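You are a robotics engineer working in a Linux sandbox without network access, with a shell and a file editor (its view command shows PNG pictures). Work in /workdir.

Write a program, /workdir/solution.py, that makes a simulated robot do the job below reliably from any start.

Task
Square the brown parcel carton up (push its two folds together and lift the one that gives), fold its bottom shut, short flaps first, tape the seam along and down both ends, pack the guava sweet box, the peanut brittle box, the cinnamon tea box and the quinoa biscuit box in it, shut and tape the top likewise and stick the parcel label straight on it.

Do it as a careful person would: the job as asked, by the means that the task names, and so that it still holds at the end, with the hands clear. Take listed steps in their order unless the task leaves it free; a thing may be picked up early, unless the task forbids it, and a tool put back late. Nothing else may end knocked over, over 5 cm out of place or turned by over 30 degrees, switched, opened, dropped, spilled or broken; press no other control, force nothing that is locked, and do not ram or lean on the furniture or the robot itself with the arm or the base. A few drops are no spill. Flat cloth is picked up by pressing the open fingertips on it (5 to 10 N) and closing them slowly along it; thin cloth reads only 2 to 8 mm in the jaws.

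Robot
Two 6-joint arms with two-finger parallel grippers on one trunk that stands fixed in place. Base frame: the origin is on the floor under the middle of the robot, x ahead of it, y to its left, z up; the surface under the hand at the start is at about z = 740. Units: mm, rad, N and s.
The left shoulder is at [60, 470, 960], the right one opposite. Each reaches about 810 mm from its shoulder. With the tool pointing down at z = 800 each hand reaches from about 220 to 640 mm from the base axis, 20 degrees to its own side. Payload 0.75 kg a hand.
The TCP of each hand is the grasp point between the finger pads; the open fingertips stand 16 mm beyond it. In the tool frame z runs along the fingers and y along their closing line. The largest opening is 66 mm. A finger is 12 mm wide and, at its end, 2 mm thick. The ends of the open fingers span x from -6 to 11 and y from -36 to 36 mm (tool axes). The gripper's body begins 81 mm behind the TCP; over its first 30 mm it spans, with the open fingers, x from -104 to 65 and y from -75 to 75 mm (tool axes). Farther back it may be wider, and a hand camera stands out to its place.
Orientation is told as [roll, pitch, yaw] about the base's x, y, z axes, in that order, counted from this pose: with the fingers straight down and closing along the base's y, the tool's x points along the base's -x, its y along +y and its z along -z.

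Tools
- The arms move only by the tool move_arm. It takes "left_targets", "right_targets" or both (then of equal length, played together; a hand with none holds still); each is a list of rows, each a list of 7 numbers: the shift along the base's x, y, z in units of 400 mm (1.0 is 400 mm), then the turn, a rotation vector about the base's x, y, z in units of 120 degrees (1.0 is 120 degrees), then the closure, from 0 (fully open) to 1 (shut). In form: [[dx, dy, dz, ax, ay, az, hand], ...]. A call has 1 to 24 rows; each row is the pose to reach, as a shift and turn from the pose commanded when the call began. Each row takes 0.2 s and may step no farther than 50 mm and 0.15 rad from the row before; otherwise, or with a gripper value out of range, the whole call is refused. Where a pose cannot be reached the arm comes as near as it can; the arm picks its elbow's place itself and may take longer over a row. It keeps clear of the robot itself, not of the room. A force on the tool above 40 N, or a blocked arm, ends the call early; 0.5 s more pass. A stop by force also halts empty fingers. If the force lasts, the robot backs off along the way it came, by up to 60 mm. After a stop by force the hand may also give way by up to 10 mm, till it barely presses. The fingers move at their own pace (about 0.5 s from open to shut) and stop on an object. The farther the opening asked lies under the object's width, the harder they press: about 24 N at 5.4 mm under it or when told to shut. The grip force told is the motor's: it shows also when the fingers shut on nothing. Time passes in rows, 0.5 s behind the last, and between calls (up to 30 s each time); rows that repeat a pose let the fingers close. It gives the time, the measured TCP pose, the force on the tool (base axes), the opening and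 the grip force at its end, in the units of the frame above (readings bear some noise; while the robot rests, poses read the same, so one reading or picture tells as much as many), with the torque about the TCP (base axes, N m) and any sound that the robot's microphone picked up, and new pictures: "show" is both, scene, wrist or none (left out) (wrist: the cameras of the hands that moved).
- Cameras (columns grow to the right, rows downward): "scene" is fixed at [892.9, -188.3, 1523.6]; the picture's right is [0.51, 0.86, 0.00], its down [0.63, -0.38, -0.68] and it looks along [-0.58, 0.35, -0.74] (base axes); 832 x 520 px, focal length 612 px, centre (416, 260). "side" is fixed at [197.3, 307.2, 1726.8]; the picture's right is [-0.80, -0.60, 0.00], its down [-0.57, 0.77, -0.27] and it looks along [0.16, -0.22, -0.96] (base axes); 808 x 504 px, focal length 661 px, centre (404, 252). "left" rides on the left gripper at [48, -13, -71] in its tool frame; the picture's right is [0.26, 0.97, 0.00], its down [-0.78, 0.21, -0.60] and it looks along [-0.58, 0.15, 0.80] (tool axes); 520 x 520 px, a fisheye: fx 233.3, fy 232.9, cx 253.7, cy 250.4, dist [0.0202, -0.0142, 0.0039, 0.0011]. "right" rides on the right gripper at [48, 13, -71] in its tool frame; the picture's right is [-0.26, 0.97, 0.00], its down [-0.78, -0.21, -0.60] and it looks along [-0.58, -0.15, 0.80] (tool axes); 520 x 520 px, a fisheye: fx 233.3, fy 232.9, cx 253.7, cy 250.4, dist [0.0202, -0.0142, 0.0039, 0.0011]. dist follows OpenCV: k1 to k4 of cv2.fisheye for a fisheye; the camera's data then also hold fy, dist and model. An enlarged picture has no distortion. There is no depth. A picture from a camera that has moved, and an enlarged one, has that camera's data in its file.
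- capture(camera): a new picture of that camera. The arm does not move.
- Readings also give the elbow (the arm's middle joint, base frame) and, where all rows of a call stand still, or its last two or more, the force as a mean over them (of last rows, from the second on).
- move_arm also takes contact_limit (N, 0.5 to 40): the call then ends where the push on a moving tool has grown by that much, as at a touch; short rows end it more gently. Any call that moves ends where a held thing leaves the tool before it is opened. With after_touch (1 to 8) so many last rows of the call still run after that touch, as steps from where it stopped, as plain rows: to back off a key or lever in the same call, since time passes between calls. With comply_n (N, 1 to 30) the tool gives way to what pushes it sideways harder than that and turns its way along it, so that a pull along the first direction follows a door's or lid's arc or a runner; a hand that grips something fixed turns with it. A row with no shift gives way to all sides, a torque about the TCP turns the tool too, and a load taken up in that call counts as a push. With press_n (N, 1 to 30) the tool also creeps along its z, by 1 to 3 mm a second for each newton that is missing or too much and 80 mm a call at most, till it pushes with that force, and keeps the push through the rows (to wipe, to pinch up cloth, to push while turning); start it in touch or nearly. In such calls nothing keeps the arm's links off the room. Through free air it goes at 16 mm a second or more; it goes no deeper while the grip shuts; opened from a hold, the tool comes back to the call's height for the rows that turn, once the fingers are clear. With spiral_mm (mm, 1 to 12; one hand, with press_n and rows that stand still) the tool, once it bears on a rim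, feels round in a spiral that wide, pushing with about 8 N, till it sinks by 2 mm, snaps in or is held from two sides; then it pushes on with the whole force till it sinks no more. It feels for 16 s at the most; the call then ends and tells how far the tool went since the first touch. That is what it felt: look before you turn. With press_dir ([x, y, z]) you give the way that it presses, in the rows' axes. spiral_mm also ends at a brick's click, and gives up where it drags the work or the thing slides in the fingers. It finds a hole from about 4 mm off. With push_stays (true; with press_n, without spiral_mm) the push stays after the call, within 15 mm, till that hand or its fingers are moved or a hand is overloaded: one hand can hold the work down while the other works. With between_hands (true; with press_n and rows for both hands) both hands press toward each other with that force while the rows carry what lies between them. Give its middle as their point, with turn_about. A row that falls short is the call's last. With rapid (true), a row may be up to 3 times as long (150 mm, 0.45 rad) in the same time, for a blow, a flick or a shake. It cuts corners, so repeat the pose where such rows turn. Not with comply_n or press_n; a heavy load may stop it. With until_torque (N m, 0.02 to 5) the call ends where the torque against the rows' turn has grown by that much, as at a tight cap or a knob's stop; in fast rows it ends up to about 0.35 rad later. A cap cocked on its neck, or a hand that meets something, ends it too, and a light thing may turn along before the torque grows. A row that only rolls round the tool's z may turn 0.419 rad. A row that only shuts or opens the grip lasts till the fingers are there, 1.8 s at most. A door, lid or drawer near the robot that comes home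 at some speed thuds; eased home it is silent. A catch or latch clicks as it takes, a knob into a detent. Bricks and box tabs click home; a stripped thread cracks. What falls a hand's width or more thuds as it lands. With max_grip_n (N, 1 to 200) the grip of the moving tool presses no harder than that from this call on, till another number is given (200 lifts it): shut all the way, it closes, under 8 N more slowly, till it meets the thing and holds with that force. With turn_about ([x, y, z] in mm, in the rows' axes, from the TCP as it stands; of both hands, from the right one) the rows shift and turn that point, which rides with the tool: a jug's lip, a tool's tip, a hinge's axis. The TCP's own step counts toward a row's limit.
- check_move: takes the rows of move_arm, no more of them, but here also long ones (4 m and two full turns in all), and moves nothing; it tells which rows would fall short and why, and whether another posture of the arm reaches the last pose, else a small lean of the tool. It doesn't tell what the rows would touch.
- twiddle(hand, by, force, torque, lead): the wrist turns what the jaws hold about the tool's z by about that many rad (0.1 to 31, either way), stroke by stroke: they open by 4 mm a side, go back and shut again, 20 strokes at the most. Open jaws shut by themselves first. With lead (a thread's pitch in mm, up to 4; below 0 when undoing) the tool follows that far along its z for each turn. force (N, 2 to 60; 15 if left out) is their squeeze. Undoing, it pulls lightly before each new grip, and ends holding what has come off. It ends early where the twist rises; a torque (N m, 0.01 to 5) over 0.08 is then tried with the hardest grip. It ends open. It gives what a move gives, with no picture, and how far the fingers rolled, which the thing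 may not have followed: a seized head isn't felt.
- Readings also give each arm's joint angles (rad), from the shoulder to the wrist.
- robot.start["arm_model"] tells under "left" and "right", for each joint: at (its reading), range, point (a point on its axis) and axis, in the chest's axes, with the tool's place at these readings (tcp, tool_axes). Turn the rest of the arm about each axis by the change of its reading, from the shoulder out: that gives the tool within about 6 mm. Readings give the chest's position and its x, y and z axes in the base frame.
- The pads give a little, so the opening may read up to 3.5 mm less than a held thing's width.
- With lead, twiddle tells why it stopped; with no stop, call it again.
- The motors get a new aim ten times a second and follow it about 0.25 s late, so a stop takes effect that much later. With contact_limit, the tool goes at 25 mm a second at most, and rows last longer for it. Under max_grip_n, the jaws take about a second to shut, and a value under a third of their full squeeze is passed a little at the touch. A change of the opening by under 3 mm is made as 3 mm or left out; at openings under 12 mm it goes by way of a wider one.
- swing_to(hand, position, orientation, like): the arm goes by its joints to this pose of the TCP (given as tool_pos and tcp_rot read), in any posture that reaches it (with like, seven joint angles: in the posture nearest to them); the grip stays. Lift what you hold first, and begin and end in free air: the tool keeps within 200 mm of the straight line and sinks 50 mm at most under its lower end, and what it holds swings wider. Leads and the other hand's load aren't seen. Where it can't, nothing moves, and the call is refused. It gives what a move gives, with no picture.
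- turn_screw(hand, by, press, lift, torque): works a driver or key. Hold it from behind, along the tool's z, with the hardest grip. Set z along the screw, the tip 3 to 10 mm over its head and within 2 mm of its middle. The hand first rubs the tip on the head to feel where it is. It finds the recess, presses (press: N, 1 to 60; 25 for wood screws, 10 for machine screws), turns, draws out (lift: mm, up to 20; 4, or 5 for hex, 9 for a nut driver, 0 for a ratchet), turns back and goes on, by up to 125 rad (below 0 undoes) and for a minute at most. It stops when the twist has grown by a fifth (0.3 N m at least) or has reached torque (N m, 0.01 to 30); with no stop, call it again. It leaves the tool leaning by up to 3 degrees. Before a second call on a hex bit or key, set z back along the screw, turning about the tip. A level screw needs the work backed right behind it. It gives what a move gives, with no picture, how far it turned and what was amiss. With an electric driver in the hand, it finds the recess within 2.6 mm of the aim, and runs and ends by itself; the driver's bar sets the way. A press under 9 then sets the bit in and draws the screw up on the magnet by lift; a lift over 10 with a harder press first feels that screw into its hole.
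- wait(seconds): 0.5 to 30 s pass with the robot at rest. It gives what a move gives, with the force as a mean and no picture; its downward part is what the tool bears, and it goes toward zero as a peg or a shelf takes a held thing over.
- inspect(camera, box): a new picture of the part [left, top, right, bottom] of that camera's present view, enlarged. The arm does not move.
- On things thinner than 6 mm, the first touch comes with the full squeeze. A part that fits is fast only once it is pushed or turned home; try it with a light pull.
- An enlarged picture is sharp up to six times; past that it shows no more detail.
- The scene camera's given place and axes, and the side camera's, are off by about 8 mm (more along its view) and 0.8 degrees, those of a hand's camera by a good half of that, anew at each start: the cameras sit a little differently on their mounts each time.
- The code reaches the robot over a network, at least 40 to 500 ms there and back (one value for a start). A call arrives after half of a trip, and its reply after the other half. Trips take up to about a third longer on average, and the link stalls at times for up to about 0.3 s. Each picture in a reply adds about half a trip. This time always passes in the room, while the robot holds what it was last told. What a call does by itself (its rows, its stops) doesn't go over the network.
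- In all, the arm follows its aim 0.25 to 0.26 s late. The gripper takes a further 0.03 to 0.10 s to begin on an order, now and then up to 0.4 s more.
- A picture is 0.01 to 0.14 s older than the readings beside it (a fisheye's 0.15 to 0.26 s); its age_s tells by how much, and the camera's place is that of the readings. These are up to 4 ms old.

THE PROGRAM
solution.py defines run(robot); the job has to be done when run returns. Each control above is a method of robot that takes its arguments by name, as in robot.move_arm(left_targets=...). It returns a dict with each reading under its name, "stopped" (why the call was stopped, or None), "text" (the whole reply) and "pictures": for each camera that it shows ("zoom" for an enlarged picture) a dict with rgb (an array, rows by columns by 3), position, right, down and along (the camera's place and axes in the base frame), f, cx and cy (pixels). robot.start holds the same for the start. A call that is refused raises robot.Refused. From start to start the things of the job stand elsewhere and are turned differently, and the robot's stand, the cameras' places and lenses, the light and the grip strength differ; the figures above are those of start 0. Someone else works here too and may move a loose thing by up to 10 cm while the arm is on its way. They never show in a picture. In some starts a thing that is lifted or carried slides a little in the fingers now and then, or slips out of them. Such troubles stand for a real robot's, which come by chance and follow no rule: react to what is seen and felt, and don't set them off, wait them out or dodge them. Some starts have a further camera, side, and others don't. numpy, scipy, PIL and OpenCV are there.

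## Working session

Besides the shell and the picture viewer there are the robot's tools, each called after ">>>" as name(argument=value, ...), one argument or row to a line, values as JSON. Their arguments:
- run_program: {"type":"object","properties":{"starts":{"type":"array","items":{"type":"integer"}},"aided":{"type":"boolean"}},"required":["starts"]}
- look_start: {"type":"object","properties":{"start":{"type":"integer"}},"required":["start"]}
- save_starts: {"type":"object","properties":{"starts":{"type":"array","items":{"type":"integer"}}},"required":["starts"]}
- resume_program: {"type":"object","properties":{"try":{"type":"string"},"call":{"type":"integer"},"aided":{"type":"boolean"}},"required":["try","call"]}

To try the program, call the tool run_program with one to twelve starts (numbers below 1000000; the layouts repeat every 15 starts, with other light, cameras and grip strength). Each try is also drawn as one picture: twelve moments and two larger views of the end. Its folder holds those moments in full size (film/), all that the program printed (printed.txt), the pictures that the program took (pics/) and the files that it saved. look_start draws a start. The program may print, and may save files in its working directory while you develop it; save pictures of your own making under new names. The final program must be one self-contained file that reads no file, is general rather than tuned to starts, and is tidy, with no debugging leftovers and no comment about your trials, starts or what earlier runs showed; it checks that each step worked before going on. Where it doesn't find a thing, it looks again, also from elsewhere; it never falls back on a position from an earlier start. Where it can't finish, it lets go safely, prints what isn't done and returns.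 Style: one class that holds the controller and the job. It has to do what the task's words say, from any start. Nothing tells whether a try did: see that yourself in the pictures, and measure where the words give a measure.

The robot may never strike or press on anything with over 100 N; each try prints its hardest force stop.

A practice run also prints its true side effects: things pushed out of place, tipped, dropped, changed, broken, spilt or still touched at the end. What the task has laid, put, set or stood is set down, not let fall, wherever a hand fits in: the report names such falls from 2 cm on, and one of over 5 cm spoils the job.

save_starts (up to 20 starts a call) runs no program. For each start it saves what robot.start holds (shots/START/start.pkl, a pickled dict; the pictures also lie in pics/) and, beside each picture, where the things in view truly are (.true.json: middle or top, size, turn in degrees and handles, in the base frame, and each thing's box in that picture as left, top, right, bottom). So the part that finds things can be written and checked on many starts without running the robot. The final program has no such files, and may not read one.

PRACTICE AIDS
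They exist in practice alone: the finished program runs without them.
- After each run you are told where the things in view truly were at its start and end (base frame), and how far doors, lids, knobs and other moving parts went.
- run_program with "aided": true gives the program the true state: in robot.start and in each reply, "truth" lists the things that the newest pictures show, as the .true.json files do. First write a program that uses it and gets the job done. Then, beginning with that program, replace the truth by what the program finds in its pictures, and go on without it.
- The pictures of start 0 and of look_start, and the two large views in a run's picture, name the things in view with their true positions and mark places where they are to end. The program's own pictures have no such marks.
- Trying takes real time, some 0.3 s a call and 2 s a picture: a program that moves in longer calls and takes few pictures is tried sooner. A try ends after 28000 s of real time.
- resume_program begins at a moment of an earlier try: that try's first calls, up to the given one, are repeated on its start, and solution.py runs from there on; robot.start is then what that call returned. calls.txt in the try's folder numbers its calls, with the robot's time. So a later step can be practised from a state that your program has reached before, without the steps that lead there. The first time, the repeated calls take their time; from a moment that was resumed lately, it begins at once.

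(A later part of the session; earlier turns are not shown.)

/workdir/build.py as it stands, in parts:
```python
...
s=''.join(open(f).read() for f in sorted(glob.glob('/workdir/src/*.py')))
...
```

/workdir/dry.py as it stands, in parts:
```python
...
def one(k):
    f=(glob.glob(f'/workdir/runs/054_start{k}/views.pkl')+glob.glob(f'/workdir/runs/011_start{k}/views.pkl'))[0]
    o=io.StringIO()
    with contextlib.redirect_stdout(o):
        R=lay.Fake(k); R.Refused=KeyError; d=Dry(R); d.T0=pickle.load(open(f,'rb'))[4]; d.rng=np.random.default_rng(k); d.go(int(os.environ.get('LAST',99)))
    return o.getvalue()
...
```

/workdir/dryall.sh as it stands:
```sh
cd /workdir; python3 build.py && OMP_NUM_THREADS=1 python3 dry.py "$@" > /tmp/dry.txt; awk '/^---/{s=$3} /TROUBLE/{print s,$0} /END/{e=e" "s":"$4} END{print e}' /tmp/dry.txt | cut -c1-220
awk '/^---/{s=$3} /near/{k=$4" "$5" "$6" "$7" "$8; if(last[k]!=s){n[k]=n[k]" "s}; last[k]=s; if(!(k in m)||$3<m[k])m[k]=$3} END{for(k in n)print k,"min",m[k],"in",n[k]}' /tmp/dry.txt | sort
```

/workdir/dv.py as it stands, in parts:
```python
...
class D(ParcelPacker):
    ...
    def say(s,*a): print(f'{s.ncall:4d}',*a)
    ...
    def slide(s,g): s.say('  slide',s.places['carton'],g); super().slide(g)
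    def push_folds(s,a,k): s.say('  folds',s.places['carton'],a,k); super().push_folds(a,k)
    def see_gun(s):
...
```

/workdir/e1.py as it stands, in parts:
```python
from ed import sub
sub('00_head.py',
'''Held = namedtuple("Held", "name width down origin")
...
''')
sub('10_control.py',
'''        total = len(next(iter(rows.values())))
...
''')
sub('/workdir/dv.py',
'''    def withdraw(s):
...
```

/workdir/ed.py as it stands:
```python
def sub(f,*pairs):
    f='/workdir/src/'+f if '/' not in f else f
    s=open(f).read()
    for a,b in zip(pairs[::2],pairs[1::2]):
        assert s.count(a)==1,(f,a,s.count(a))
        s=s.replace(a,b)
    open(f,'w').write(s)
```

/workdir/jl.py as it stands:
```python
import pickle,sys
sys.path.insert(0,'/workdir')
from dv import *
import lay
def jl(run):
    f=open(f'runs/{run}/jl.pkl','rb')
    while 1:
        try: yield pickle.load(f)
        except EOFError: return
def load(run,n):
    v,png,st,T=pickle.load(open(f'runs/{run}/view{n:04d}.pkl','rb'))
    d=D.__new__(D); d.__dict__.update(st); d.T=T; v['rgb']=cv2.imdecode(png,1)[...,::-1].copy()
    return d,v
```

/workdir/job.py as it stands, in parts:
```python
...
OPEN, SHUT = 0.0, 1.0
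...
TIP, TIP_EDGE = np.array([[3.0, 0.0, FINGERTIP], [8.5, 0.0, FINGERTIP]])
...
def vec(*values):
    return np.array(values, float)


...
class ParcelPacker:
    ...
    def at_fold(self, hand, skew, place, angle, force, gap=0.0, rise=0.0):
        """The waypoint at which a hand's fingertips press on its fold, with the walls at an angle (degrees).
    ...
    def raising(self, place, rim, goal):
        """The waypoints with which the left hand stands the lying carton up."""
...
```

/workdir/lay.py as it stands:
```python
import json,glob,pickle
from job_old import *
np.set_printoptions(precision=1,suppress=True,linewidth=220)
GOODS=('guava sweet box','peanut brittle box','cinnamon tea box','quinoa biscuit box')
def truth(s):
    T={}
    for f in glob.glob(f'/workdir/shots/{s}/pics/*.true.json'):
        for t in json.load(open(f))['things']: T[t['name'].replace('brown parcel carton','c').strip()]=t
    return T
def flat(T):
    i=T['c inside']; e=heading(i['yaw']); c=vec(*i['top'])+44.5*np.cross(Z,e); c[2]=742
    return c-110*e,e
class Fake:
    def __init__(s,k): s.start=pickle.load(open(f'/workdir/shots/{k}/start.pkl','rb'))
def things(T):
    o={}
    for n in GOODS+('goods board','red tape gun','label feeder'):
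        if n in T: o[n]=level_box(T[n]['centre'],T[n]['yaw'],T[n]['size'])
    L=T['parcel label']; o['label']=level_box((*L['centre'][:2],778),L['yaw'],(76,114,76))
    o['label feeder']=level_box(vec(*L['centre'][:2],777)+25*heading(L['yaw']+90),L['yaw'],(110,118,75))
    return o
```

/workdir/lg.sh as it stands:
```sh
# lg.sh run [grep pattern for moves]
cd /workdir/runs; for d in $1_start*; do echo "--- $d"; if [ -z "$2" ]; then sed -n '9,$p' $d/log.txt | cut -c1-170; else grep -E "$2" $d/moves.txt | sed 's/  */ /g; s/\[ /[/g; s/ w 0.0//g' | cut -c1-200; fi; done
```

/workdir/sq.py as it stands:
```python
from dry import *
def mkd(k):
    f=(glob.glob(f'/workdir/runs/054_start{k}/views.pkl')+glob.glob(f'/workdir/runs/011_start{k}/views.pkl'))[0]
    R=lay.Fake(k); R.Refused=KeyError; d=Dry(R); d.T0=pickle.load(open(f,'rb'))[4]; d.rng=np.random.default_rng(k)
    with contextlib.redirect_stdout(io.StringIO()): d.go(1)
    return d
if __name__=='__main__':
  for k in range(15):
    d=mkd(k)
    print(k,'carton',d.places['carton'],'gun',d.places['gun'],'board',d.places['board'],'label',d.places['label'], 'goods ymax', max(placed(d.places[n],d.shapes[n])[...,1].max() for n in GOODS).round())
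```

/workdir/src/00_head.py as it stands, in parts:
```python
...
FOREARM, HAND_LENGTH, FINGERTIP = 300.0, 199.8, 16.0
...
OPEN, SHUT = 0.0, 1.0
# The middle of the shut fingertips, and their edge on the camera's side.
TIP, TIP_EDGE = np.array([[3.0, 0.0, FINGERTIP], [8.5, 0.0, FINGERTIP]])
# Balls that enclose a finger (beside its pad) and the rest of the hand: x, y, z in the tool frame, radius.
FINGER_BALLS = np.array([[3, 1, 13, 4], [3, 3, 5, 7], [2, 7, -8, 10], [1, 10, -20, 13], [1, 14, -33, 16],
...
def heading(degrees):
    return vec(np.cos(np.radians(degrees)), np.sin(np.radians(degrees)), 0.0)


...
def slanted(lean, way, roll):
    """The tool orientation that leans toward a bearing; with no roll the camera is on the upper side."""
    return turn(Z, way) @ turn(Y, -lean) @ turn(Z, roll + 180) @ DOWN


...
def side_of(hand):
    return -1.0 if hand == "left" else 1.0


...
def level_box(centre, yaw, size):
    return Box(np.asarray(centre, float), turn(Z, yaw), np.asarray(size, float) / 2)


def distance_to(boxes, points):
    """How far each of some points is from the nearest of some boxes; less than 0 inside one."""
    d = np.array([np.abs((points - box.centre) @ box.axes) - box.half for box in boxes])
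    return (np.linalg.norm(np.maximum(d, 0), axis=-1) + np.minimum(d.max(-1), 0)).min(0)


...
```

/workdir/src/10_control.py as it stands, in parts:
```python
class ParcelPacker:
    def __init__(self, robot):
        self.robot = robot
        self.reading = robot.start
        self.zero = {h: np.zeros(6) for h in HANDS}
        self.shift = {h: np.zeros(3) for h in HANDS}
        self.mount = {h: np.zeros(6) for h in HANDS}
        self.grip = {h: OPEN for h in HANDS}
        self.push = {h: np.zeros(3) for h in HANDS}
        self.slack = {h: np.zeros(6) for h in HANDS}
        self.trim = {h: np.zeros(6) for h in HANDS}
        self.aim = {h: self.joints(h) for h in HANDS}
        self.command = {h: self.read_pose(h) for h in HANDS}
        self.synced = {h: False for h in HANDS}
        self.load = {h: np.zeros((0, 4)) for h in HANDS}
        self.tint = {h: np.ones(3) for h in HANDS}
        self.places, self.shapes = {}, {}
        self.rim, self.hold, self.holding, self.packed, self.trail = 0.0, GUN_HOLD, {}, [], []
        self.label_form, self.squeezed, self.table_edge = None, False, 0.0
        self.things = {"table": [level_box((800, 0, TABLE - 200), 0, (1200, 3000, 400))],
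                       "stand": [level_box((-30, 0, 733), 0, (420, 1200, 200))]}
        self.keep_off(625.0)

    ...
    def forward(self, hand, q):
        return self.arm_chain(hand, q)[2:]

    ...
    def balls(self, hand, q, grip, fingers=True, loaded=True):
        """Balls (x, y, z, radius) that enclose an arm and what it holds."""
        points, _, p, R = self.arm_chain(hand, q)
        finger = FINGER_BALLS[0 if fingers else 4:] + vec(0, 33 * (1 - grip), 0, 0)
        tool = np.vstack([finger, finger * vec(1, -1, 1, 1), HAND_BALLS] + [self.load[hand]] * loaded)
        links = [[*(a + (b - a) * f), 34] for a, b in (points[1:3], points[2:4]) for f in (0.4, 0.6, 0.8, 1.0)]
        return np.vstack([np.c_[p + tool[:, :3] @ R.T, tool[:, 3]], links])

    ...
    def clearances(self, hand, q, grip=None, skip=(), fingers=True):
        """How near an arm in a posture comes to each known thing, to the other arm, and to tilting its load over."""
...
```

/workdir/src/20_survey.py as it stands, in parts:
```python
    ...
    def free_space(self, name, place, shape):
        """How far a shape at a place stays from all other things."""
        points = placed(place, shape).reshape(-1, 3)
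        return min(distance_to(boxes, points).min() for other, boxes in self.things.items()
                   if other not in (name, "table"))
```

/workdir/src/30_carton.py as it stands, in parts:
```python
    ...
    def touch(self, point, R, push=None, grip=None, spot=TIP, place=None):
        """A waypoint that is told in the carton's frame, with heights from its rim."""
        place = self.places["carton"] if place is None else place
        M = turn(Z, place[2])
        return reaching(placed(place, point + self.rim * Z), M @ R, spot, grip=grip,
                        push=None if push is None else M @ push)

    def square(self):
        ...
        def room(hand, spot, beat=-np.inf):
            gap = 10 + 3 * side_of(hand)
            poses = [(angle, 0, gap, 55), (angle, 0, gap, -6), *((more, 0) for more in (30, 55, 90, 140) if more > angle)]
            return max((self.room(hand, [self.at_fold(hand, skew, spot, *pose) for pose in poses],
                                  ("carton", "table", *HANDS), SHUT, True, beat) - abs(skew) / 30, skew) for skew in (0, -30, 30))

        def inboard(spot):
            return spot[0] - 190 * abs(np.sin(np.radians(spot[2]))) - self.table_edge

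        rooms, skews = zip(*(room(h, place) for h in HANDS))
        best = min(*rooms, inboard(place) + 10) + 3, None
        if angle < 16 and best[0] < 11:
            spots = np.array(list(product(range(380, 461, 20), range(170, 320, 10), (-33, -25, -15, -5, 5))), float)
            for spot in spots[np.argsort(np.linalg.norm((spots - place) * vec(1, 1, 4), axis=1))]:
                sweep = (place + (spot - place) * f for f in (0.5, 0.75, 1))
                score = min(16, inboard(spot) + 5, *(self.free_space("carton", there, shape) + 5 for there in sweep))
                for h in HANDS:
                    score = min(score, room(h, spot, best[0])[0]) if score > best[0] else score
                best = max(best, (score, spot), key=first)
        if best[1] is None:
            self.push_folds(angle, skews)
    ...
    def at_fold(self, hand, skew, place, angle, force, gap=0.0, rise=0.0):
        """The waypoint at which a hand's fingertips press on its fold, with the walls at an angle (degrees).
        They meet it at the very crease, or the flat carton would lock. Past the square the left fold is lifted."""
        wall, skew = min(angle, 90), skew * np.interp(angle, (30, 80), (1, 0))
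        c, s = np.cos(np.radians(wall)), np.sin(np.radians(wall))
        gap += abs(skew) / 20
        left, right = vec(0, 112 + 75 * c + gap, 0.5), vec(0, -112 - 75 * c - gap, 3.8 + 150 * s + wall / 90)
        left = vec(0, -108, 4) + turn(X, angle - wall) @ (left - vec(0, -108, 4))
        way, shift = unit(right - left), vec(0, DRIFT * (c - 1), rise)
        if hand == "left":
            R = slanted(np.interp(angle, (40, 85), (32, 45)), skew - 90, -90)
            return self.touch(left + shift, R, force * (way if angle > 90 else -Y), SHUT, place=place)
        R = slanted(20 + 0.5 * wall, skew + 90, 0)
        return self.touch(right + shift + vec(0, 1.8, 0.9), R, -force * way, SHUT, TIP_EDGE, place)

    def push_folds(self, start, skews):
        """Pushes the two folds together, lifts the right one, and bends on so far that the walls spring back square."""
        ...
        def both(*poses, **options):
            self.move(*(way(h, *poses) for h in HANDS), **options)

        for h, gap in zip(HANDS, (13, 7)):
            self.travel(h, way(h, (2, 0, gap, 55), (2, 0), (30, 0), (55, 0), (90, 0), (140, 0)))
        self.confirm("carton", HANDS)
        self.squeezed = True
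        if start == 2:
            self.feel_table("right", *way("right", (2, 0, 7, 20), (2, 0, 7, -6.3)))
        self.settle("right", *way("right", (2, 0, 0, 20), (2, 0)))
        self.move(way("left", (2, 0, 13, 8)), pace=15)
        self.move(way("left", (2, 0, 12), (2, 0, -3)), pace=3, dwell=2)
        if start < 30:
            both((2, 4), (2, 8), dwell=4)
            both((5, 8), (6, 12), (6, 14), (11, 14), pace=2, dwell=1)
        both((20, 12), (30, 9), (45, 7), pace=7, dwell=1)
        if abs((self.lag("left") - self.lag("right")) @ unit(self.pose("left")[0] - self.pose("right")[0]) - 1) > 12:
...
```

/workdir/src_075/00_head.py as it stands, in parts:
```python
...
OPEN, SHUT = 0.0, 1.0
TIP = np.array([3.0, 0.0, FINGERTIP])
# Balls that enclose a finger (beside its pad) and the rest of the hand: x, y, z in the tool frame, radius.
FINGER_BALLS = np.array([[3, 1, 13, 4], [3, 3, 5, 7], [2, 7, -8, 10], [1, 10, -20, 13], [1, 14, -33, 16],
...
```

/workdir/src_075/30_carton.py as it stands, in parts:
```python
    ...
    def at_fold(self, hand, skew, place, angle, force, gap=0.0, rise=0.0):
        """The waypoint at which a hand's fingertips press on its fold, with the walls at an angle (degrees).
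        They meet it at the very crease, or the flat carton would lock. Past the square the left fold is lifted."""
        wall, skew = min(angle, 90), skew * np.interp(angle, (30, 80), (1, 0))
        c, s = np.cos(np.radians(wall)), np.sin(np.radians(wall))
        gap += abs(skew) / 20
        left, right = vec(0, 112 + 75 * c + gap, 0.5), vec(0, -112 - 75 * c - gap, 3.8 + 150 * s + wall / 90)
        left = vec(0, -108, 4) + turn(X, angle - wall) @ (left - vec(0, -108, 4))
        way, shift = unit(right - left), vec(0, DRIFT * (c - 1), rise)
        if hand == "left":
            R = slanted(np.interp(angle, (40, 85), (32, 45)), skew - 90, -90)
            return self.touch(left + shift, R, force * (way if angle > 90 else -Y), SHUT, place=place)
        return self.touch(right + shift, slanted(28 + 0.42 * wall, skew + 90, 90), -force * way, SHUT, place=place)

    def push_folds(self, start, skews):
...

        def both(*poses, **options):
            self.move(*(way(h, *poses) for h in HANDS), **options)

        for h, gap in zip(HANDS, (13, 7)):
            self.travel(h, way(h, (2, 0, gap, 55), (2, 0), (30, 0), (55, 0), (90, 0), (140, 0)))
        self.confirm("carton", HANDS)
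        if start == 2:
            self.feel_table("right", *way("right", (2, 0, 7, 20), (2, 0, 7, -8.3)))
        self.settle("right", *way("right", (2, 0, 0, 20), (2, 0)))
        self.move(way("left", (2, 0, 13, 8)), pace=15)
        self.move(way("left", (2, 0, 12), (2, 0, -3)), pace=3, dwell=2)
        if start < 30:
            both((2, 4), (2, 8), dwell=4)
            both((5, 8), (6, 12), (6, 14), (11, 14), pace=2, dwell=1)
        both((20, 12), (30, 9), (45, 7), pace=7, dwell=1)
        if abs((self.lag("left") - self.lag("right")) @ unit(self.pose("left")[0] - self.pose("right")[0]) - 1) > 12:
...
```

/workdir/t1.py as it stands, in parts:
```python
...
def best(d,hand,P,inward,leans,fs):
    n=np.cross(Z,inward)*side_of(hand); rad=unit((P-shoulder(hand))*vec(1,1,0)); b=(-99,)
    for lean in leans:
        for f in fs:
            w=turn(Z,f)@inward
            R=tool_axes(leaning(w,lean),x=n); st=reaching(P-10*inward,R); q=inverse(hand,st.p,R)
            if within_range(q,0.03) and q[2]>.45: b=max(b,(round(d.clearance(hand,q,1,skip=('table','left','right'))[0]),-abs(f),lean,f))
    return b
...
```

```bash
cd /workdir && for s in 20 24 21 17; do echo "== $s"; grep -E "slide|folds|loca cart" runs/076_start$s/log.txt | sed 's/  */ /g' | cut -c1-130 | head -8; grep -E "feel_table|settle|push_folds|both" runs/076_start$s/moves.txt | sed 's/  */ /g; s/\[ /[/g; s/ w 0.0//g' | cut -c1-200 | head -15; done
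```

```text
== 20
 34 loca carton 0 [449.2 312. 17.8] moved [-1.8 0. 0.8] err [-2.9 -1.2 0.5] q76 s98 wall 2/2 b:0,-0,0,0 t:0,-0,?,0
 34 slide [449.2 312. 17.8] [400. 300. -15.]
 46 loca carton 0 [426.6 304. 2. ] moved [ 2. -2. 0.6] err [-2.2 -0.3 0.1] q71 s97 wall 2/2 b:-1,-0,-0,-0 t:?,0,?,0
 46 slide [426.6 304. 2. ] [400. 300. -15.]
 59 loca carton 0 [411.2 299.2 -13.1] moved [11.2 -0.8 1.9] err [-3. 0.3 0.3] q72 s97 wall 2/2 b:-1,-0,-0,-1 t:0,0,0,?
 59 folds [411.2 299.2 -13.1] 2 (-30, 0)
 83 loca carton 19 [403. 259.6 -12.6] moved [-1.2 -9.5 0.5] err [-1.3 1.6 0.8] q63 s98 wall 86/86 b:-1,-0,?,-1 t:0,0,?,0
65 feel_table 683 | r [-1.1 -207.1 0.4] lag [-1. -3.8 -1.2] F [-4.8 -14.7 12.4] 
66 feel_table 686 | r [-1.5 -207.5 23.6] lag [-1.4 -4.1 -4.3] F [0.7 4.1 -2.9] 
67 settle 674 | r [1.7 -197.2 7.3] lag [1.6 -0.9 -0.6] F [-1.8 -8.9 1.8] 
68 push_folds 1068 | l [3.5 198.6 10.3] lag [3.3 3.1 2. ] F [0.5 1.1 1.1] 
69 push_folds 1069 | l [0.4 183.9 0. ] lag [0.4 4.5 -0.4] F [5.7 4.4 -0.3] 
70 both 1059 | l [-0.4 184.7 1.2] lag [-0.4 2.3 0.7] F [-0.8 7.8 0.4] | r [2. -195.2 7.8] lag [2. 1.1 -0.3] F [-3.3 -19.8 1.5] 
71 both 1059 | l [0.8 182.4 1. ] lag [0.7 2. 0.5] F [3.5 16.4 0.4] | r [1.3 -193.9 28.3] lag [1.4 1.3 -2.8] F [3.6 0.9 -2.5] 
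72 both 1059 | l [-1.1 152.8 -0.2] lag [-1.1 0.1 -0.7] F [5.1 7.9 -4.8] | r [-1.6 -179.6 107.5] lag [-1.6 0.9 -0.1] F [2.4 1.5 -0.5] 
73 both 1059 | l [-2.1 75.6 0.2] lag [-1.9 -5.4 -0.3] F [4.2 4. -6.2] | r [-2.6 -143.2 150.4] lag [-2.5 0.3 -0.4] F [0.2 -0.3 3.4] 
74 both 1059 | l [-0.9 59.9 76. ] lag [-0.7 -9. -0.1] F [4.9 2.3 -5. ] | r [-3. -143.6 148.6] lag [-2.9 -0.1 -2.1] F [-1. -3.5 3.9] 
75 both 1059 | l [-0.1 15.3 168.1] lag [-0.3 10.2 -2.2] F [-0.5 10.1 -2.9] | r [10.1 -146.3 149.1] lag [9.9 -2.8 -1.6] F [1.5 -7.6 0.8] 
76 both 1059 | l [-0.3 58.1 88.1] lag [-0.2 -5.6 0.4] F [-5.2 -0.7 1.4] | r [-1.6 -143.7 148.1] lag [-1.6 -0.2 -2.7] F [-0.2 -0.1 2.8] 
77 both 1059 | l [-0.6 77.4 1.1] lag [-0.5 -3.6 0.6] F [-3.5 -2. 2.1] | r [-2. -144. 147.1] lag [-1.9 -0.5 -3.6] F [0.1 0.5 0.3] 
78 both 1059 | l [-2.3 115. 48.9] lag [-2.2 -0.9 -1.7] F [-0. 0.6 -3.5] | r [-0.3 -178.5 198.6] lag [-0.2 0.1 -2. ] F [2.8 6.5 -3.7] 
== 24
 36 loca carton 0 [471. 184. 4.2] moved [0. 1.5 0. ] err [ 0.1 -0.3 0.3] q77 s98 wall 2/2 b:0,-0,0,0 t:0,-0,?,0
 36 slide [471. 184. 4.2] [380. 230. 5.]
 50 loca carton 0 [379.8 229.5 6.8] moved [-0.2 -0.5 1.8] err [-2.2 -1.2 1.2] q78 s94 wall 2/2 b:0,-0,0,0 t:0,-0,?,0
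 50 folds [379.8 229.5 6.8] 2 (30, 0)
 77 loca carton None [383.4 198.7 6.8] moved [0. 0. 0.] err q36 s75 wall ?/? b:?,?,?,? t:?,?,?,?
 81 loca carton None [383.4 198.7 6.8] moved [0. 0. 0.] err q24 s70 wall ?/? b:?,?,?,? t:?,?,?,?
 86 loca carton None [383.4 198.7 6.8] moved [0. 0. 0.] err q32 s58 wall ?/? b:?,?,?,? t:?,?,?,?
 90 loca carton None [383.4 198.7 6.8] moved [0. 0. 0.] err q40 s73 wall ?/? b:?,?,?,? t:?,?,?,?
56 feel_table 683 | r [-2.3 -207.7 1.3] lag [-2.2 -4.3 -0.3] F [-4.7 -6. 12.4] 
57 feel_table 686 | r [-1.8 -207.1 21.9] lag [-1.8 -3.7 -6.1] F [1.9 1.6 -4.7] 
58 settle 674 | r [0.5 -194.8 12.4] lag [0.4 1.4 4.4] F [-0.6 -1.4 2.7] 
59 settle 674 | r [-2. -196.4 6.2] lag [-1.8 -0. -1.8] F [-6.1 -4.8 2.9] 
60 settle 674 | r [1.4 -196.5 7.7] lag [1.3 -0.3 -0.3] F [-2.1 -2.6 1.5] 
61 push_folds 1068 | l [0.5 195.5 8.9] lag [0.5 0. 0.4] F [-3.1 0.7 2.7] 
62 push_folds 1069 | l [2.9 181.6 1.5] lag [2.8 2. 1. ] F [0.6 1.3 0.5] 
63 both 1059 | l [1.6 182.7 1.4] lag [1.5 0.3 0.9] F [0.8 5.3 0.7] | r [2.3 -194.9 7.4] lag [2.2 1.1 -0.8] F [-0.5 -7.6 1.9] 
64 both 1059 | l [0.6 181.9 1.4] lag [0.5 1.2 0.8] F [-1. 14. 3.8] | r [-2.7 -193.2 26.2] lag [-2.6 2. -4.9] F [7.4 -3.7 -3.1] 
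65 both 1059 | l [1.5 152. 1.4] lag [1.5 -0.7 0.9] F [-2.8 5.8 0.5] | r [-1.3 -180.9 104.5] lag [-1.3 -0.3 -3. ] F [7.1 1.5 -0.8] 
66 both 1059 | l [-1.9 76.3 3.1] lag [-1.9 -4.7 2.5] F [-3. 2. 1.4] | r [-4.5 -143.3 140.5] lag [-4.4 0.3 -10. ] F [-0.7 -0.6 2.1] 
67 both 1059 | l [-0.6 67.7 78.5] lag [-0.7 -1.1 2.4] F [1.8 4.2 -5. ] | r [-4.8 -144.5 138.6] lag [-4.7 -0.9 -11.8] F [2.2 -2.3 0.4] 
68 both 1059 | l [-2.4 -2.4 175. ] lag [-2.3 -7.4 4.6] F [0.2 -0.1 -2.8] | r [-11.9 -137.1 140.5] lag [-11.7 6.4 -10.1] F [-3.8 -2.8 0.6] 
69 both 1059 | l [-1.7 59.9 89.6] lag [-1.7 -3.7 1.9] F [0.3 -0. 2.2] | r [-7.8 -140.9 140. ] lag [-7.6 2.7 -10.6] F [2. 1. -0.2] 
70 both 1059 | l [-0.9 78.4 1.2] lag [-0.9 -2.6 0.7] F [-5. 2. 7.2] | r [-5.3 -144.6 137.4] lag [-5.2 -1. -13.1] F [-3.3 -3.1 0.3] 
== 21
 34 loca carton 0 [406.8 259.5 31.8] moved [-0.8 3.2 -0.1] err [0.7 4.8 0.4] q81 s97 wall 2/? b:0,?,0,0 t:0,?,0,0
 34 slide [406.8 259.5 31.8] [380. 220. 5.]
 46 loca carton 0 [380.5 218.8 4. ] moved [ 0.5 -1.2 -1. ] err [2.7 1.3 0.6] q83 s98 wall 2/2 b:0,0,0,0 t:0,-0,0,0
 46 folds [380.5 218.8 4. ] 2 (-30, -30)
 63 TROUBLE the folds do not give [('square', 997), ('push_folds', 87), ('push_folds', 1075)]
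 80 loca carton 0 [390.8 168.8 6.4] moved [ 10.2 -50. 2.4] err [2.5 0.2 0.4] q81 s98 wall 2/2 b:0,0,-0,0 t:0,0,0,0
 80 slide [390.8 168.8 6.4] [380. 170. 5.]
 91 loca carton 0 [379. 169.8 5.6] moved [-1. -0.2 0.6] err [1.5 1. 0.4] q82 s98 wall 2/2 b:0,0,0,0 t:0,0,?,0
52 feel_table 683 | r [-6.3 -208.6 4.8] lag [-3.6 -4.3 3.2] F [-11.7 -12.9 19.1] 
53 feel_table 686 | r [-4.2 -208.3 23.9] lag [-1.5 -4.1 -4. ] F [1.3 2.3 -3.8] 
54 settle 674 | r [-0.1 -195.8 11.1] lag [2.4 1.3 3. ] F [-1.7 -3.2 1.9] 
55 settle 674 | r [-1.8 -195.5 10.1] lag [0.8 1.5 2. ] F [0.6 0.7 1.9] 
56 settle 674 | r [-2.9 -197.7 6.4] lag [-0.3 -0.5 -1.6] F [-0.2 -0.2 2.1] 
57 settle 674 | r [-4.2 -198.3 6.1] lag [-1.5 -1.1 -1.8] F [-1.9 -2.2 2. ] 
58 settle 674 | r [-2. -196.4 8.2] lag [0.6 0.7 0.2] F [-2.5 -2.5 2.5] 
59 push_folds 1068 | l [2.6 197.2 10.1] lag [2.5 1.7 1.7] F [-1.1 0.2 1.7] 
60 push_folds 1069 | l [2.2 185.3 0.1] lag [2.1 5.9 -0.4] F [4. 5.1 4.6] 
61 both 1059 | l [1.6 183.4 0.8] lag [1.5 1. 0.3] F [-0.9 7.3 0.1] | r [-3.9 -193. 8.1] lag [-1.3 3.9 -0. ] F [-5.9 -12.1 1.8] 
62 both 1059 | l [1.5 180.6 1. ] lag [1.4 0.2 0.5] F [0.9 13.1 -0.3] | r [-5.3 -194.7 26.4] lag [-2.7 1.5 -4.6] F [6.1 -3.8 -3.7] 
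63 both 1059 | l [-2.6 143.2 1.5] lag [-2.5 -9.5 0.9] F [4.4 0.1 -3.7] | r [-14. -172.8 105.2] lag [-12.3 8.5 -2.3] F [5.2 5.8 -2.8] 
97 feel_table 683 | r [-6.7 -208.6 1.2] lag [-4. -4.3 -0.4] F [-6.1 -5.2 14.3] 
98 feel_table 686 | r [-6.6 -209.6 21.6] lag [-3.8 -5.3 -6.2] F [-0.2 -0.4 -3.5] 
99 settle 674 | r [-4. -197.9 8.1] lag [-1.4 -0.7 0.1] F [-4.8 -3.9 3. ] 
== 17
 34 loca carton 0 [380.5 232.2 -3.2] moved [-0.2 1.2 0.1] err [-1.7 -0. 0.3] q76 s98 wall 2/2 b:0,-0,0,0 t:?,-0,?,0
 34 slide [380.5 232.2 -3.2] [380. 240. -15.]
 47 loca carton 0 [383.5 243. -14.6] moved [3.5 3. 0.4] err [-0.8 1.5 -0. ] q73 s98 wall 2/2 b:0,-0,-0,0 t:0,-0,-0,0
 47 folds [383.5 243. -14.6] 2 (-30, 0)
 72 loca carton 10 [424.2 160.8 38.2] moved [ 48.5 -52.2 52.9] err [ 2.9 -3.4 0.2] q77 s99 wall 34/? b:0,1,1,0 t:1,1,1,0
 72 folds [424.2 160.8 38.2] 32 (0, 30)
 74 TROUBLE the right hand cannot reach [558. 4. 887.] [('square', 997), ('push_folds', 87), ('push_folds', 1062)]
 79 loca carton 10 [424.9 162. 38. ] moved [ 0.8 1.2 -0.2] err [ 3.6 -2.2 -0.2] q72 s98 wall 34/? b:0,1,1,0 t:1,?,?,0
53 feel_table 683 | r [-0.3 -206.7 2.3] lag [-0.3 -3.3 0.7] F [-1.2 -8.8 16. ] 
54 feel_table 686 | r [-0.4 -207. 24.3] lag [-0.3 -3.5 -3.5] F [0.4 1.3 -3.8] 
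55 settle 674 | r [2. -196.4 9.4] lag [2. -0.1 1.5] F [-1.6 -5.8 1.8] 
56 settle 674 | r [-0.3 -195.3 7.8] lag [-0.3 1. -0.2] F [-1.1 -5.8 1.9] 
57 push_folds 1068 | l [2.5 197.4 10.4] lag [2.3 1.9 2. ] F [-1. 0.5 2.8] 
58 push_folds 1069 | l [-0.4 185.5 0.7] lag [-0.4 6.1 0.2] F [6.1 4. 0.3] 
59 both 1059 | l [-0.2 186.1 1. ] lag [-0.3 3.7 0.5] F [-0.6 10. -0.4] | r [-0.5 -193.5 7.6] lag [-0.5 2.7 -0.5] F [-0.3 -9.7 2.1] 
60 both 1059 | l [2.3 182.1 2.1] lag [2.1 1.7 1.6] F [4.8 14.9 0. ] | r [-2.7 -194.4 26.6] lag [-2.6 0.8 -4.5] F [1.9 -3. -3.5] 
61 both 1059 | l [0.4 153.8 0.4] lag [0.3 1.1 -0.1] F [7.2 8.1 -3.6] | r [-2.1 -179.5 106.9] lag [-2.1 1.1 -0.6] F [2. 2. -0.3] 
62 both 1059 | l [-1.6 73.7 1.3] lag [-1.5 -7.4 0.8] F [3.4 1.8 -2.1] | r [-3.3 -145.5 143.1] lag [-3.2 -1.9 -7.4] F [0.7 -1.2 1.9] 
63 both 1059 | l [-0.4 60.6 76.8] lag [-0.3 -8.2 0.6] F [6.3 1.4 -4.5] | r [-4.2 -145.4 141.8] lag [-4.1 -1.8 -8.6] F [-1.1 -3.7 0.4] 
64 both 1059 | l [-3.6 -6.6 170.7] lag [-3.1 -11.6 0.3] F [0.1 -0.6 -3.9] | r [-6.4 -144.1 143.6] lag [-6.3 -0.5 -6.9] F [0.2 0.1 1.7] 
65 both 1059 | l [-1. 55.3 88.4] lag [-0.8 -8.3 0.6] F [-1. -0.8 1.2] | r [-5.8 -144.7 142.5] lag [-5.7 -1.1 -8. ] F [-0.6 1.2 0. ] 
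66 both 1059 | l [-0. 75.9 0.7] lag [0.1 -5.2 0.2] F [-6.3 -0.7 5.3] | r [-5.5 -145.3 141.4] lag [-5.4 -1.7 -9. ] F [-0. 2.2 0.4] 
67 both 1059 | l [-1.6 114.6 49.9] lag [-1.5 -1.4 -0.7] F [4.3 -0.2 -3.4] | r [-3.4 -180.3 195.2] lag [-3.4 -1.7 -5.4] F [1.5 6. -3.4] 
```

```bash
cd /workdir && cp src/30_carton.py /tmp/30_formB.py && python3 - <<'E'
from ed import sub
sub('30_carton.py','''        R = slanted(20 + 0.5 * wall, skew + 90, 0)
        return self.touch(right + shift + vec(0, 1.8, 0.9), R, -force * way, SHUT, TIP_EDGE, place)''',
'''        return self.touch(right + shift, slanted(28 + 0.42 * wall, skew + 90, 90), -force * way, SHUT, place=place)''',
'''(2, 0, 7, -6.3)''','''(2, 0, 7, -8.3)''','(angle, 0, gap, -6)','(angle, 0, gap, -8)')
sub('/workdir/dv.py',"def push_folds(s,a,k): s.say('  folds',s.places['carton'],a,k);","def push_folds(s,a,k): s.say('  folds',s.places['carton'],a,k,'rooms %.0f %.0f'%sys._getframe(1).f_locals['rooms']);")
E
time LAST=2 bash dryall.sh; grep -E "^---|slide|folds" /tmp/dry.txt | grep -v near| sed 's/  */ /g' | tr '\n' ' ' | sed 's/---/\n/g';  for s in 15 16 17 22 23 25 26 27 29; do grep -E "both" runs/075_start$s/moves.txt | sed 's/  */ /g; s/\[ /[/g; s/ w 0.0//g' | cut -c1-200 | sed -n '2,4p' | sed 's/F \[[^]]*\]//g; s/^[0-9]* both [0-9]* //' | tr '\n' ' '; echo; done
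```

```text
 0:2 1:2 2:2 3:2 4:2 5:2 6:2 7:2 8:2 9:2 10:2 11:2 12:2 13:2 14:2
gun left push_folds 1067  min 8 in  9
gun left push_folds 1068  min 8 in  9
quinoa biscuit box right slide min 8 in  5
table left both 1058  min 4 in  1 2 3 4 5 6 7 8 9 10 11 12 13 14

 start 0  3 slide [452.4 220.5 33.8] [400. 260. -33.]  13 slide [426.2 240.2 0.4] [400. 260. -33.]  21 folds [400. 260. -33.] 2 (-30, 0) rooms 22 14 
 start 1  3 slide [449.5 281.6 -0.7] [380. 290. -15.]  12 slide [414.8 285.8 -7.9] [380. 290. -15.]  19 folds [380. 290. -15.] 2 (-30, 0) rooms 14 10 
 start 2  3 slide [382.2 232.5 -3.5] [380. 240. -25.]  12 folds [380. 240. -25.] 2 (-30, -30) rooms 15 8 
 start 3  3 slide [479.1 174.6 -12.2] [460. 220. -5.]  10 folds [460. 220. -5.] 2 (-30, -30) rooms 29 20 
 start 4  3 slide [461.4 252.2 -19.1] [400. 310. -33.]  12 slide [430.7 281.1 -26.1] [400. 300. -33.]  19 folds [400. 300. -33.] 2 (-30, 0) rooms 13 14 
 start 5  4 slide [452.3 313. 17.3] [400. 290. -33.]  12 slide [426.2 301.5 -7.9] [400. 280. -33.]  20 folds [400. 280. -33.] 2 (30, 0) rooms 18 15 
 start 6  3 slide [406. 254.6 31.3] [400. 220. 5.]  13 folds [400. 220. 5.] 2 (30, -30) rooms 22 17 
 start 7  3 slide [421.8 207.3 38.3] [420. 220. 5.]  13 folds [420. 220. 5.] 2 (30, -30) rooms 22 17 
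 start 8  3 slide [485.6 203.9 -29.8] [440. 230. -25.]  10 folds [440. 230. -25.] 2 (-30, 30) rooms 18 18 
 start 9  3 slide [470.9 184.3 4. ] [380. 200. -15.]  11 folds [380. 200. -15.] 2 (-30, 0) rooms 6 10 
 start 10  3 slide [535.4 228.8 -5.9] [400. 250. -5.]  11 folds [400. 250. -5.] 2 (30, -30) rooms 13 13 
 start 11  3 slide [375. 219. 2.1] [400. 230. -25.]  11 folds [400. 230. -25.] 2 (30, -30) rooms 16 11 
 start 12  3 slide [518.8 242. -7.2] [400. 240. -15.]  11 folds [400. 240. -15.] 2 (-30, 0) rooms 23 18 
 start 13  3 folds [451.6 160.8 -25. ] 2 (30, 30) rooms 15 17 
 start 14  3 slide [430.3 189. 2.3] [460. 200. 5.]  12 folds [460. 200. 5.] 2 (30, 0) rooms 26 18 | l [-0.1 178.2 0.4] lag [-0.1 -2.2 -0.2]  | r [0.9 -191.9 26.7] lag [0.9 0.3 -5.8]   | l [-1.2 152.8 0.6] lag [-1.3 0.2 0.1]  | r [1.8 -178.7 106.4] lag [1.8 -0.3 -3.9]   | l [-0.1 77.8 0.7] lag [-0.1 -3.2 0.2]  | r [1.9 -141.9 154.9] lag [1.8 1. 0.1]   
| l [-1. 183. 2.2] lag [-1. 2.4 1.7]  | r [0.6 -191.3 33. ] lag [0.7 2.2 0.4]   | l [-1.3 151.7 1. ] lag [-1.2 -0.9 0.4]  | r [-1.9 -179.8 110.8] lag [-1.8 -0.4 0.4]   | l [0.1 87.3 1.3] lag [-0.1 6.4 0.7]  | r [-0.5 -144.4 154.3] lag [-0.5 -1.4 -0.5]   
| l [-0.1 182.6 2.7] lag [-0.2 2. 2.1]  | r [1.9 -192.4 29.7] lag [2. 1.2 -2.9]   | l [-1.9 155.1 0.5] lag [-1.9 2.4 -0. ]  | r [-1.9 -179.7 107.1] lag [-1.8 -0.2 -3.2]   | l [-0.2 76. 1. ] lag [-0.1 -4.9 0.4]  | r [-0.4 -142.7 154.7] lag [-0.3 0.3 -0.1]   
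| l [1.1 182.8 0.2] lag [1.1 2.2 -0.3]  | r [-0.4 -193. 29.3] lag [-0.5 0.5 -3.3]   | l [2.3 155.2 0.7] lag [2.2 2.4 0.2]  | r [-3.6 -177.7 108.1] lag [-3.5 1.8 -2.2]   | l [-0.5 78.7 0.7] lag [-0.4 -2.4 0.2]  | r [-6.1 -137.8 153.8] lag [-6. 5.3 -1. ]   
| l [1.8 182. 4.4] lag [1.6 1.6 3.8]  | r [-2.7 -192.7 30. ] lag [-2.7 0.8 -2.6]   | l [-0. 154.1 0.9] lag [-0. 1.4 0.4]  | r [-0.2 -179.7 108.1] lag [-0.2 -0.2 -2.2]   | l [0.1 75.2 1.3] lag [0.2 -5.8 0.8]  | r [-0.6 -144.6 154.9] lag [-0.6 -1.6 0. ]   
| l [0.8 181.1 3.6] lag [0.7 0.7 3.1]  | r [-1.1 -190.4 29.3] lag [-1.1 1.6 -3.3]   | l [-1.6 153.1 1.4] lag [-1.6 0.5 0.8]  | r [-1.4 -177.5 108.5] lag [-1.4 0.9 -1.8]   | l [-2.6 75.2 0.7] lag [-2.4 -5.8 0.2]  | r [-0.1 -143.8 154.7] lag [-0.1 -0.8 0. ]   
| l [-1.2 184. 2.4] lag [-1.3 3.4 1.8]  | r [4.3 -193. 29.2] lag [4.2 0.6 -3.3]   | l [-1.7 157.5 1. ] lag [-1.8 4.8 0.5]  | r [1.2 -179.3 107.8] lag [1.1 0.1 -2.6]   | l [0.5 75.7 1.3] lag [0.6 -5.2 0.7]  | r [-0.8 -141.3 155.3] lag [-0.7 1.7 0.3]   
| l [-1.6 184.1 3.5] lag [-1.7 3.4 3. ]  | r [2.1 -192.1 28.7] lag [2.1 1.4 -3.8]   | l [-0.9 151.4 0.7] lag [-0.9 -1.3 0.2]  | r [0.1 -180.6 109.3] lag [0.2 -1.2 -1.1]   | l [-2. 87.7 0.7] lag [-2.3 6.8 0.2]  | r [2.2 -144.3 152.5] lag [2.2 -1.3 -2.2]   
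| l [2.1 183. 0.9] lag [2. 2.5 0.4]  | r [-4.9 -191.7 27.8] lag [-4.7 1.8 -4.8]   | l [1. 153.9 1.2] lag [0.9 1.2 0.6]  | r [-2.6 -177.5 110.1] lag [-2.5 1.9 -0.3]   | l [-2.4 78.4 0.7] lag [-2.3 -2.7 0.2]  | r [-4.4 -139.9 154.6] lag [-4.2 3.1 -0.3]   
real	0m55.432s
user	1m47.029s
sys	0m0.382s
```

```bash
cd /workdir && sed -n '/^6[4-9] /p;/^7[0-3] /p' runs/075_start20/moves.txt | sed 's/  */ /g; s/\[ /[/g; s/ w 0.0//g' | cut -c1-200; python3 - <<'E'
from jl import *
d,v=load('075_start20',63)
for r in jl('075_start20'):
    if r[0] in (69,70,71) and r[1]=='right':
        print(r[0],'aim',np.round(r[9][min(6,len(r[9])-1)],2),'true',np.round(r[6],2).tolist(), {k:round(x) for k,x in d.clearances('right',r[6],1.0).items() if x<40})
        if r[0]==71:
            b=d.balls('right',r[6],1.0); p,R=d.forward('right',r[6]); print(p,R); print(b[np.argsort(b[:,0]-b[:,3])[:8]])
E
ls runs/075_start20/film | head -20
```

```text
64 feel_table 675 | r [0.5 -204.4 -1.4] lag [0.5 -2.9 -2.1] F [2.1 -9.8 9.8] 
65 feel_table 678 | r [0.6 -204.2 25.9] lag [0.5 -2.6 -3.1] F [-2.1 5.9 -3. ] 
66 settle 666 | r [-1.5 -194.6 8.6] lag [-1.5 -0.1 -0.4] F [2.9 -8.7 2. ] 
67 push_folds 1049 | l [-0.6 195.6 8.6] lag [-0.6 0.1 0.1] F [-4.3 -3.5 3.1] 
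68 push_folds 1050 | l [-2.2 186.5 0.5] lag [-2.4 6.9 0.1] F [4.7 7.6 -0.8] 
69 both 1041 | l [-2.2 186.1 2.6] lag [-2.3 3.6 2.1] F [-3.1 6.1 0.8] | r [-2.3 -193.8 8. ] lag [-2.2 0.7 -1. ] F [2.3 -14.6 2.1] 
70 both 1041 | l [-3.9 181.8 0.4] lag [-3.9 1.2 -0.1] F [2.4 15.2 -0.9] | r [3.7 -197.1 10.5] lag [3.6 -3.2 -21.9] F [-8.7 11.6 -9.4] 
71 both 1041 | l [-1.2 178.3 6. ] lag [0. 0. 0.] F [-0.8 -1. 0.4] | r [4.1 -201.5 4.2] lag [0. 0. 0.] F [3.7 -6.4 1.1] 
72 withdraw 1609 | l [1.1 185.5 7.2] lag [0.9 4.7 6.8] F [-1.7 10.2 0.2] | r [-11.5 -184.4 54.7] lag [-11.3 8.6 21.8] F [2.9 -24.1 6.3] 
73 withdraw 1609 | l [1.4 189.1 7.5] lag [1.2 6.5 7. ] F [-1.4 9.1 1.1] | r [-12. -188.6 25.3] lag [-11.8 5.5 16. ] F [3.9 -21.1 3.4] 
69 aim [ 1.3  1.1  0.8  2.7 -0.9 -0.5] true [1.31, 1.11, 0.8, 2.68, -0.92, -0.51] {'table': 4, 'stand': 13, 'carton': 2}
70 aim [ 1.3  1.1  0.8  2.6 -0.9 -0.5] true [1.32, 1.08, 0.89, 2.58, -0.87, -0.44] {'table': 6, 'stand': 12, 'carton': 6}
71 aim [ 1.4  1.   1.   2.4 -0.9 -0.3] true [1.34, 1.08, 0.94, 2.48, -0.85, -0.35] {'table': 0, 'stand': 7, 'carton': 9}
[298.8 119.3 755.4] [[-0.5  0.7  0.5]
 [ 0.9  0.4  0.2]
 [-0.1  0.6 -0.8]]
[[  91.4 -359.4  994.6   34. ]
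 [ 104.8 -302.5 1012.7   34. ]
 [ 118.2 -245.6 1030.7   34. ]
 [ 131.6 -188.7 1048.8   34. ]
 [ 156.4  -83.3  997.    34. ]
 [ 168.8  -30.6  971.1   34. ]
 [ 181.2   22.1  945.2   34. ]
 [ 193.5   74.7  919.5   34. ]]
00_0s.png
01_30s.png
02_72s.png
03_103s.png
04_134s.png
05_159s.png
06_200s.png
07_239s.png
08_301s.png
09_379s.png
10_445s.png
11_534s.png
```

```bash
cd /workdir && python3 - <<'E'
from jl import *
import glob
for s in (15,16,17,22,23,25,26,27,29):
    run=f'075_start{s}'; n=sorted(glob.glob(f'runs/{run}/view*'))[25]; d,v=load(run,int(n[-8:-4])); best={}
    for r in jl(run):
        for q in r[9][::2]:
            b=d.balls(r[1],q,1.0,loaded=False)[:-8]; g=distance_to(d.things['stand'],b[:,:3])-b[:,3]; k=(r[1][0],r[8])
            if g.min()<best.get(k,(30,))[0]: best[k]=(round(g.min()),int(g.argmin()))
    print(s,best)
E
```

```text
15 {('l', 'slide'): (18, 12), ('r', 'slide'): (17, 19), ('l', 'travel'): (14, 21), ('l', 'stand_up'): (13, 21), ('l', 'grasp'): (20, 12)}
16 {('r', 'slide'): (14, 19), ('l', 'travel'): (14, 21), ('l', 'stand_up'): (13, 21), ('l', 'grasp'): (14, 12)}
17 {('r', 'slide'): (29, 19), ('l', 'travel'): (14, 21), ('l', 'stand_up'): (14, 21), ('l', 'grasp'): (27, 12)}
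22 {('l', 'travel'): (14, 21), ('l', 'slide'): (13, 12), ('l', 'stand_up'): (17, 16), ('r', 'tape_right'): (16, 27), ('r', 'lift_off'): (18, 27), ('r', 'until'): (16, 27)}
23 {('l', 'travel'): (14, 21), ('l', 'stand_up'): (17, 16), ('r', 'tape_right'): (16, 27), ('r', 'lift_off'): (18, 27)}
25 {('r', 'slide'): (18, 27), ('l', 'travel'): (14, 21), ('l', 'stand_up'): (14, 21), ('l', 'grasp'): (30, 16), ('r', 'tape_right'): (18, 27), ('r', 'lift_off'): (21, 27)}
26 {('r', 'slide'): (9, 12), ('r', 'both'): (30, 16), ('l', 'travel'): (14, 21), ('l', 'stand_up'): (13, 21), ('l', 'grasp'): (15, 12), ('r', 'tape_right'): (18, 27), ('r', 'lift_off'): (20, 27)}
27 {('r', 'slide'): (26, 15), ('r', 'feel_table'): (18, 16), ('r', 'settle'): (22, 16), ('r', 'both'): (18, 16), ('l', 'travel'): (14, 21), ('l', 'stand_up'): (14, 21), ('l', 'grasp'): (28, 12), ('r', 'tape_right'): (14, 27), ('r', 'lift_off'): (17, 27)}
29 {('l', 'travel'): (18, 16), ('l', 'stand_up'): (23, 16)}
```

View /workdir/runs/075_start20/film/05_159s.png

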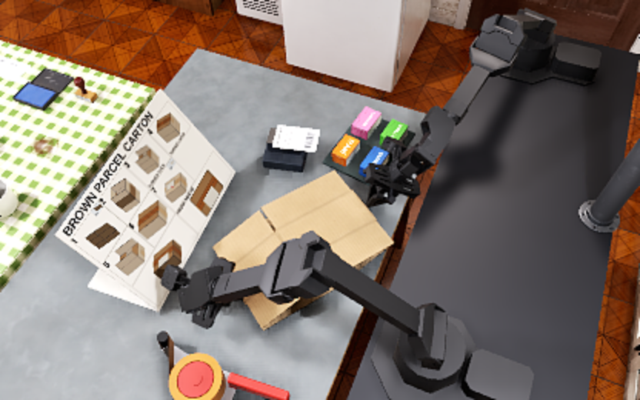

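```bash
cd /workdir && python3 - <<'E'
from ed import sub
sub('00_head.py','''# The middle of the shut fingertips, and their edge on the camera's side.
TIP, TIP_EDGE = np.array([[3.0, 0.0, FINGERTIP], [8.5, 0.0, FINGERTIP]])
''','''TIP = np.array([3.0, 0.0, FINGERTIP])
''')
sub('10_control.py','level_box((-30, 0, 733), 0, (420, 1200, 200))','level_box((-24, 0, 733), 0, (420, 1200, 200))')
sub('30_carton.py','''        left, right = vec(0, 112 + 75 * c + gap, 0.5), vec(0, -112 - 75 * c - gap, 3.8 + 150 * s + wall / 90)
''','''        lift = np.interp(angle, (20, 45, 95, 120), (0, 6, 6, 1))
        left, right = vec(0, 112 + 75 * c + gap, 0.5), vec(0, -112 - 75 * c - gap + lift / 3, 3.8 + 150 * s + lift)
''','''        They meet it at the very crease, or the flat carton would lock. Past the square the left fold is lifted."""''',
'''        They meet it at the very crease, or the flat carton would lock; as it opens, it hangs from the right one.
        Past the square the left fold is lifted."""''',
'''product(range(380, 461, 20), range(170, 320, 10), (-33, -25, -15, -5, 5))''','''product(range(370, 461, 15), range(170, 320, 10), (-33, -25, -15, -5, 5))''')
E
time LAST=3 bash dryall.sh; grep -E "^---|slide|folds" /tmp/dry.txt | grep -v near| sed 's/  */ /g' | tr '\n' ' ' | sed 's/---/\n/g'
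```

```text
 0:3 1:3 2:3 3:3 4:3 5:3 6:3 7:3 8:3 9:3 10:3 11:3 12:3 13:3 14:3
quinoa biscuit box right slide min 8 in  5
reach left stand_up 1118  min 6 in  1 2 4 5 12
shoulder left stand_up 1112  min 8 in  5
shoulder left travel 662  min 3 in  5
stand left grasp 19  min -0 in  1 2 9 12
stand left stand_up 1112  min -0 in  1 2 9 12
stand left stand_up 1114  min 2 in  1 2 9
stand right both 1059  min 8 in  2
table left both 1059  min 4 in  1 2 3 4 5 6 7 8 9 10 11 12 13 14

 start 0  3 slide [452.4 220.5 33.8] [415. 270. -33.]  11 slide [433.7 245.2 0.4] [415. 270. -33.]  19 folds [415. 270. -33.] 2 (-30, 0) rooms 12 11 
 start 1  3 slide [449.5 281.6 -0.7] [370. 270. -15.]  12 slide [409.8 275.8 -7.9] [370. 270. -15.]  21 folds [370. 270. -15.] 2 (-30, 0) rooms 32 14 
 start 2  3 slide [382.2 232.5 -3.5] [385. 240. -25.]  10 folds [385. 240. -25.] 2 (-30, -30) rooms 14 7 
 start 3  3 slide [479.1 174.6 -12.2] [460. 220. -5.]  10 folds [460. 220. -5.] 2 (-30, -30) rooms 29 20 
 start 4  3 slide [461.4 252.2 -19.1] [400. 300. -33.]  10 slide [430.7 276.1 -26.1] [400. 280. -33.]  17 folds [400. 280. -33.] 2 (-30, 0) rooms 13 15 
 start 5  4 slide [452.3 313. 17.3] [400. 300. -33.]  12 slide [426.2 306.5 -7.9] [400. 300. -33.]  20 folds [400. 300. -33.] 2 (30, 0) rooms 18 14 
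 start 6  3 slide [406. 254.6 31.3] [400. 220. 5.]  13 folds [400. 220. 5.] 2 (30, -30) rooms 22 17 
 start 7  3 slide [421.8 207.3 38.3] [415. 220. 5.]  13 folds [415. 220. 5.] 2 (30, -30) rooms 22 17 
 start 8  3 slide [485.6 203.9 -29.8] [430. 200. -25.]  10 folds [430. 200. -25.] 2 (-30, 30) rooms 28 17 
 start 9  3 slide [470.9 184.3 4. ] [370. 190. -15.]  11 folds [370. 190. -15.] 2 (-30, 0) rooms 17 13 
 start 10  3 slide [535.4 228.8 -5.9] [400. 250. -5.]  11 folds [400. 250. -5.] 2 (30, -30) rooms 13 14 
 start 11  3 slide [375. 219. 2.1] [400. 230. -25.]  11 folds [400. 230. -25.] 2 (30, -30) rooms 16 10 
 start 12  3 slide [518.8 242. -7.2] [370. 290. 5.]  11 folds [370. 290. 5.] 2 (30, -30) rooms 17 17 
 start 13  3 folds [451.6 160.8 -25. ] 2 (30, 30) rooms 15 16 
 start 14  3 slide [430.3 189. 2.3] [460. 200. 5.]  12 folds [460. 200. 5.] 2 (30, 0) rooms 26 18 
real	1m3.632s
user	2m5.602s
sys	0m0.209s
```

```bash
cd /workdir && cat > t40.py <<'E'
from sq import *
k=int(sys.argv[1]); d=mkd(k); place=d.places['carton']; shape=d.shapes['carton']; angle=2
def room(hand, spot, beat=-np.inf):
    gap = 10 + 3 * side_of(hand)
    poses = [(angle, 0, gap, 55), (angle, 0, gap, -8), *((more, 0) for more in (30, 55, 90, 140) if more > angle)]
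    return max((d.room(hand, [d.at_fold(hand, skew, spot, *pose) for pose in poses],("carton", "table", *HANDS), SHUT, True, beat) - abs(skew) / 30, skew) for skew in (0, -30, 30))
print(d.table_edge)
for x in (370,385,400,415,430,445,460):
  for yaw in (-33,-25,-15,-5,5,15):
    r=[]
    for y in range(170,320,10):
        spot=vec(x,y,yaw); s=min(30,d.free_space('carton',spot,shape)+5)
        if s>0: s=min(s,room('right',spot,0)[0])
        if s>0: s=min(s,room('left',spot,0)[0])
        r.append((s,y))
    s,y=max(r)
    if s>3:
        p=vec(x,y,yaw); p=p-31*heading(yaw+90)
        d.rim=0; old=d.roomiest; got=[]
        d.roomiest=lambda *a,**k:(got.append(old(*a,**k)),got[-1])[1]
        try: d.raising(p,INVERTED,STATION)
        except Trouble: pass
        d.roomiest=old
        print(x,y,yaw,'%.0f'%s,'inboard %.0f'%(x-190*abs(np.sin(np.radians(yaw)))-d.table_edge),'raise %.0f'%got[0][0],got[0][1])
E
export OMP_NUM_THREADS=1; (python3 t40.py 9 > /tmp/a9 &  python3 t40.py 2 > /tmp/a2; wait); paste /tmp/a9 /tmp/a2
```

```text
319.5338436160612	244.40155608742214
370 190 -15 13 inboard 1 raise 0 (-15, 1)	385 240 -25 7 inboard 60 raise 1 (25, 1)
370 280 15 13 inboard 1 raise 13 (15, 1)	
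385 210 -25 7 inboard -15 raise 4 (0, 1)	
385 200 -15 6 inboard 16 raise 7 (-15, 1)	
385 270 15 8 inboard 16 raise 14 (15, 1)	
```

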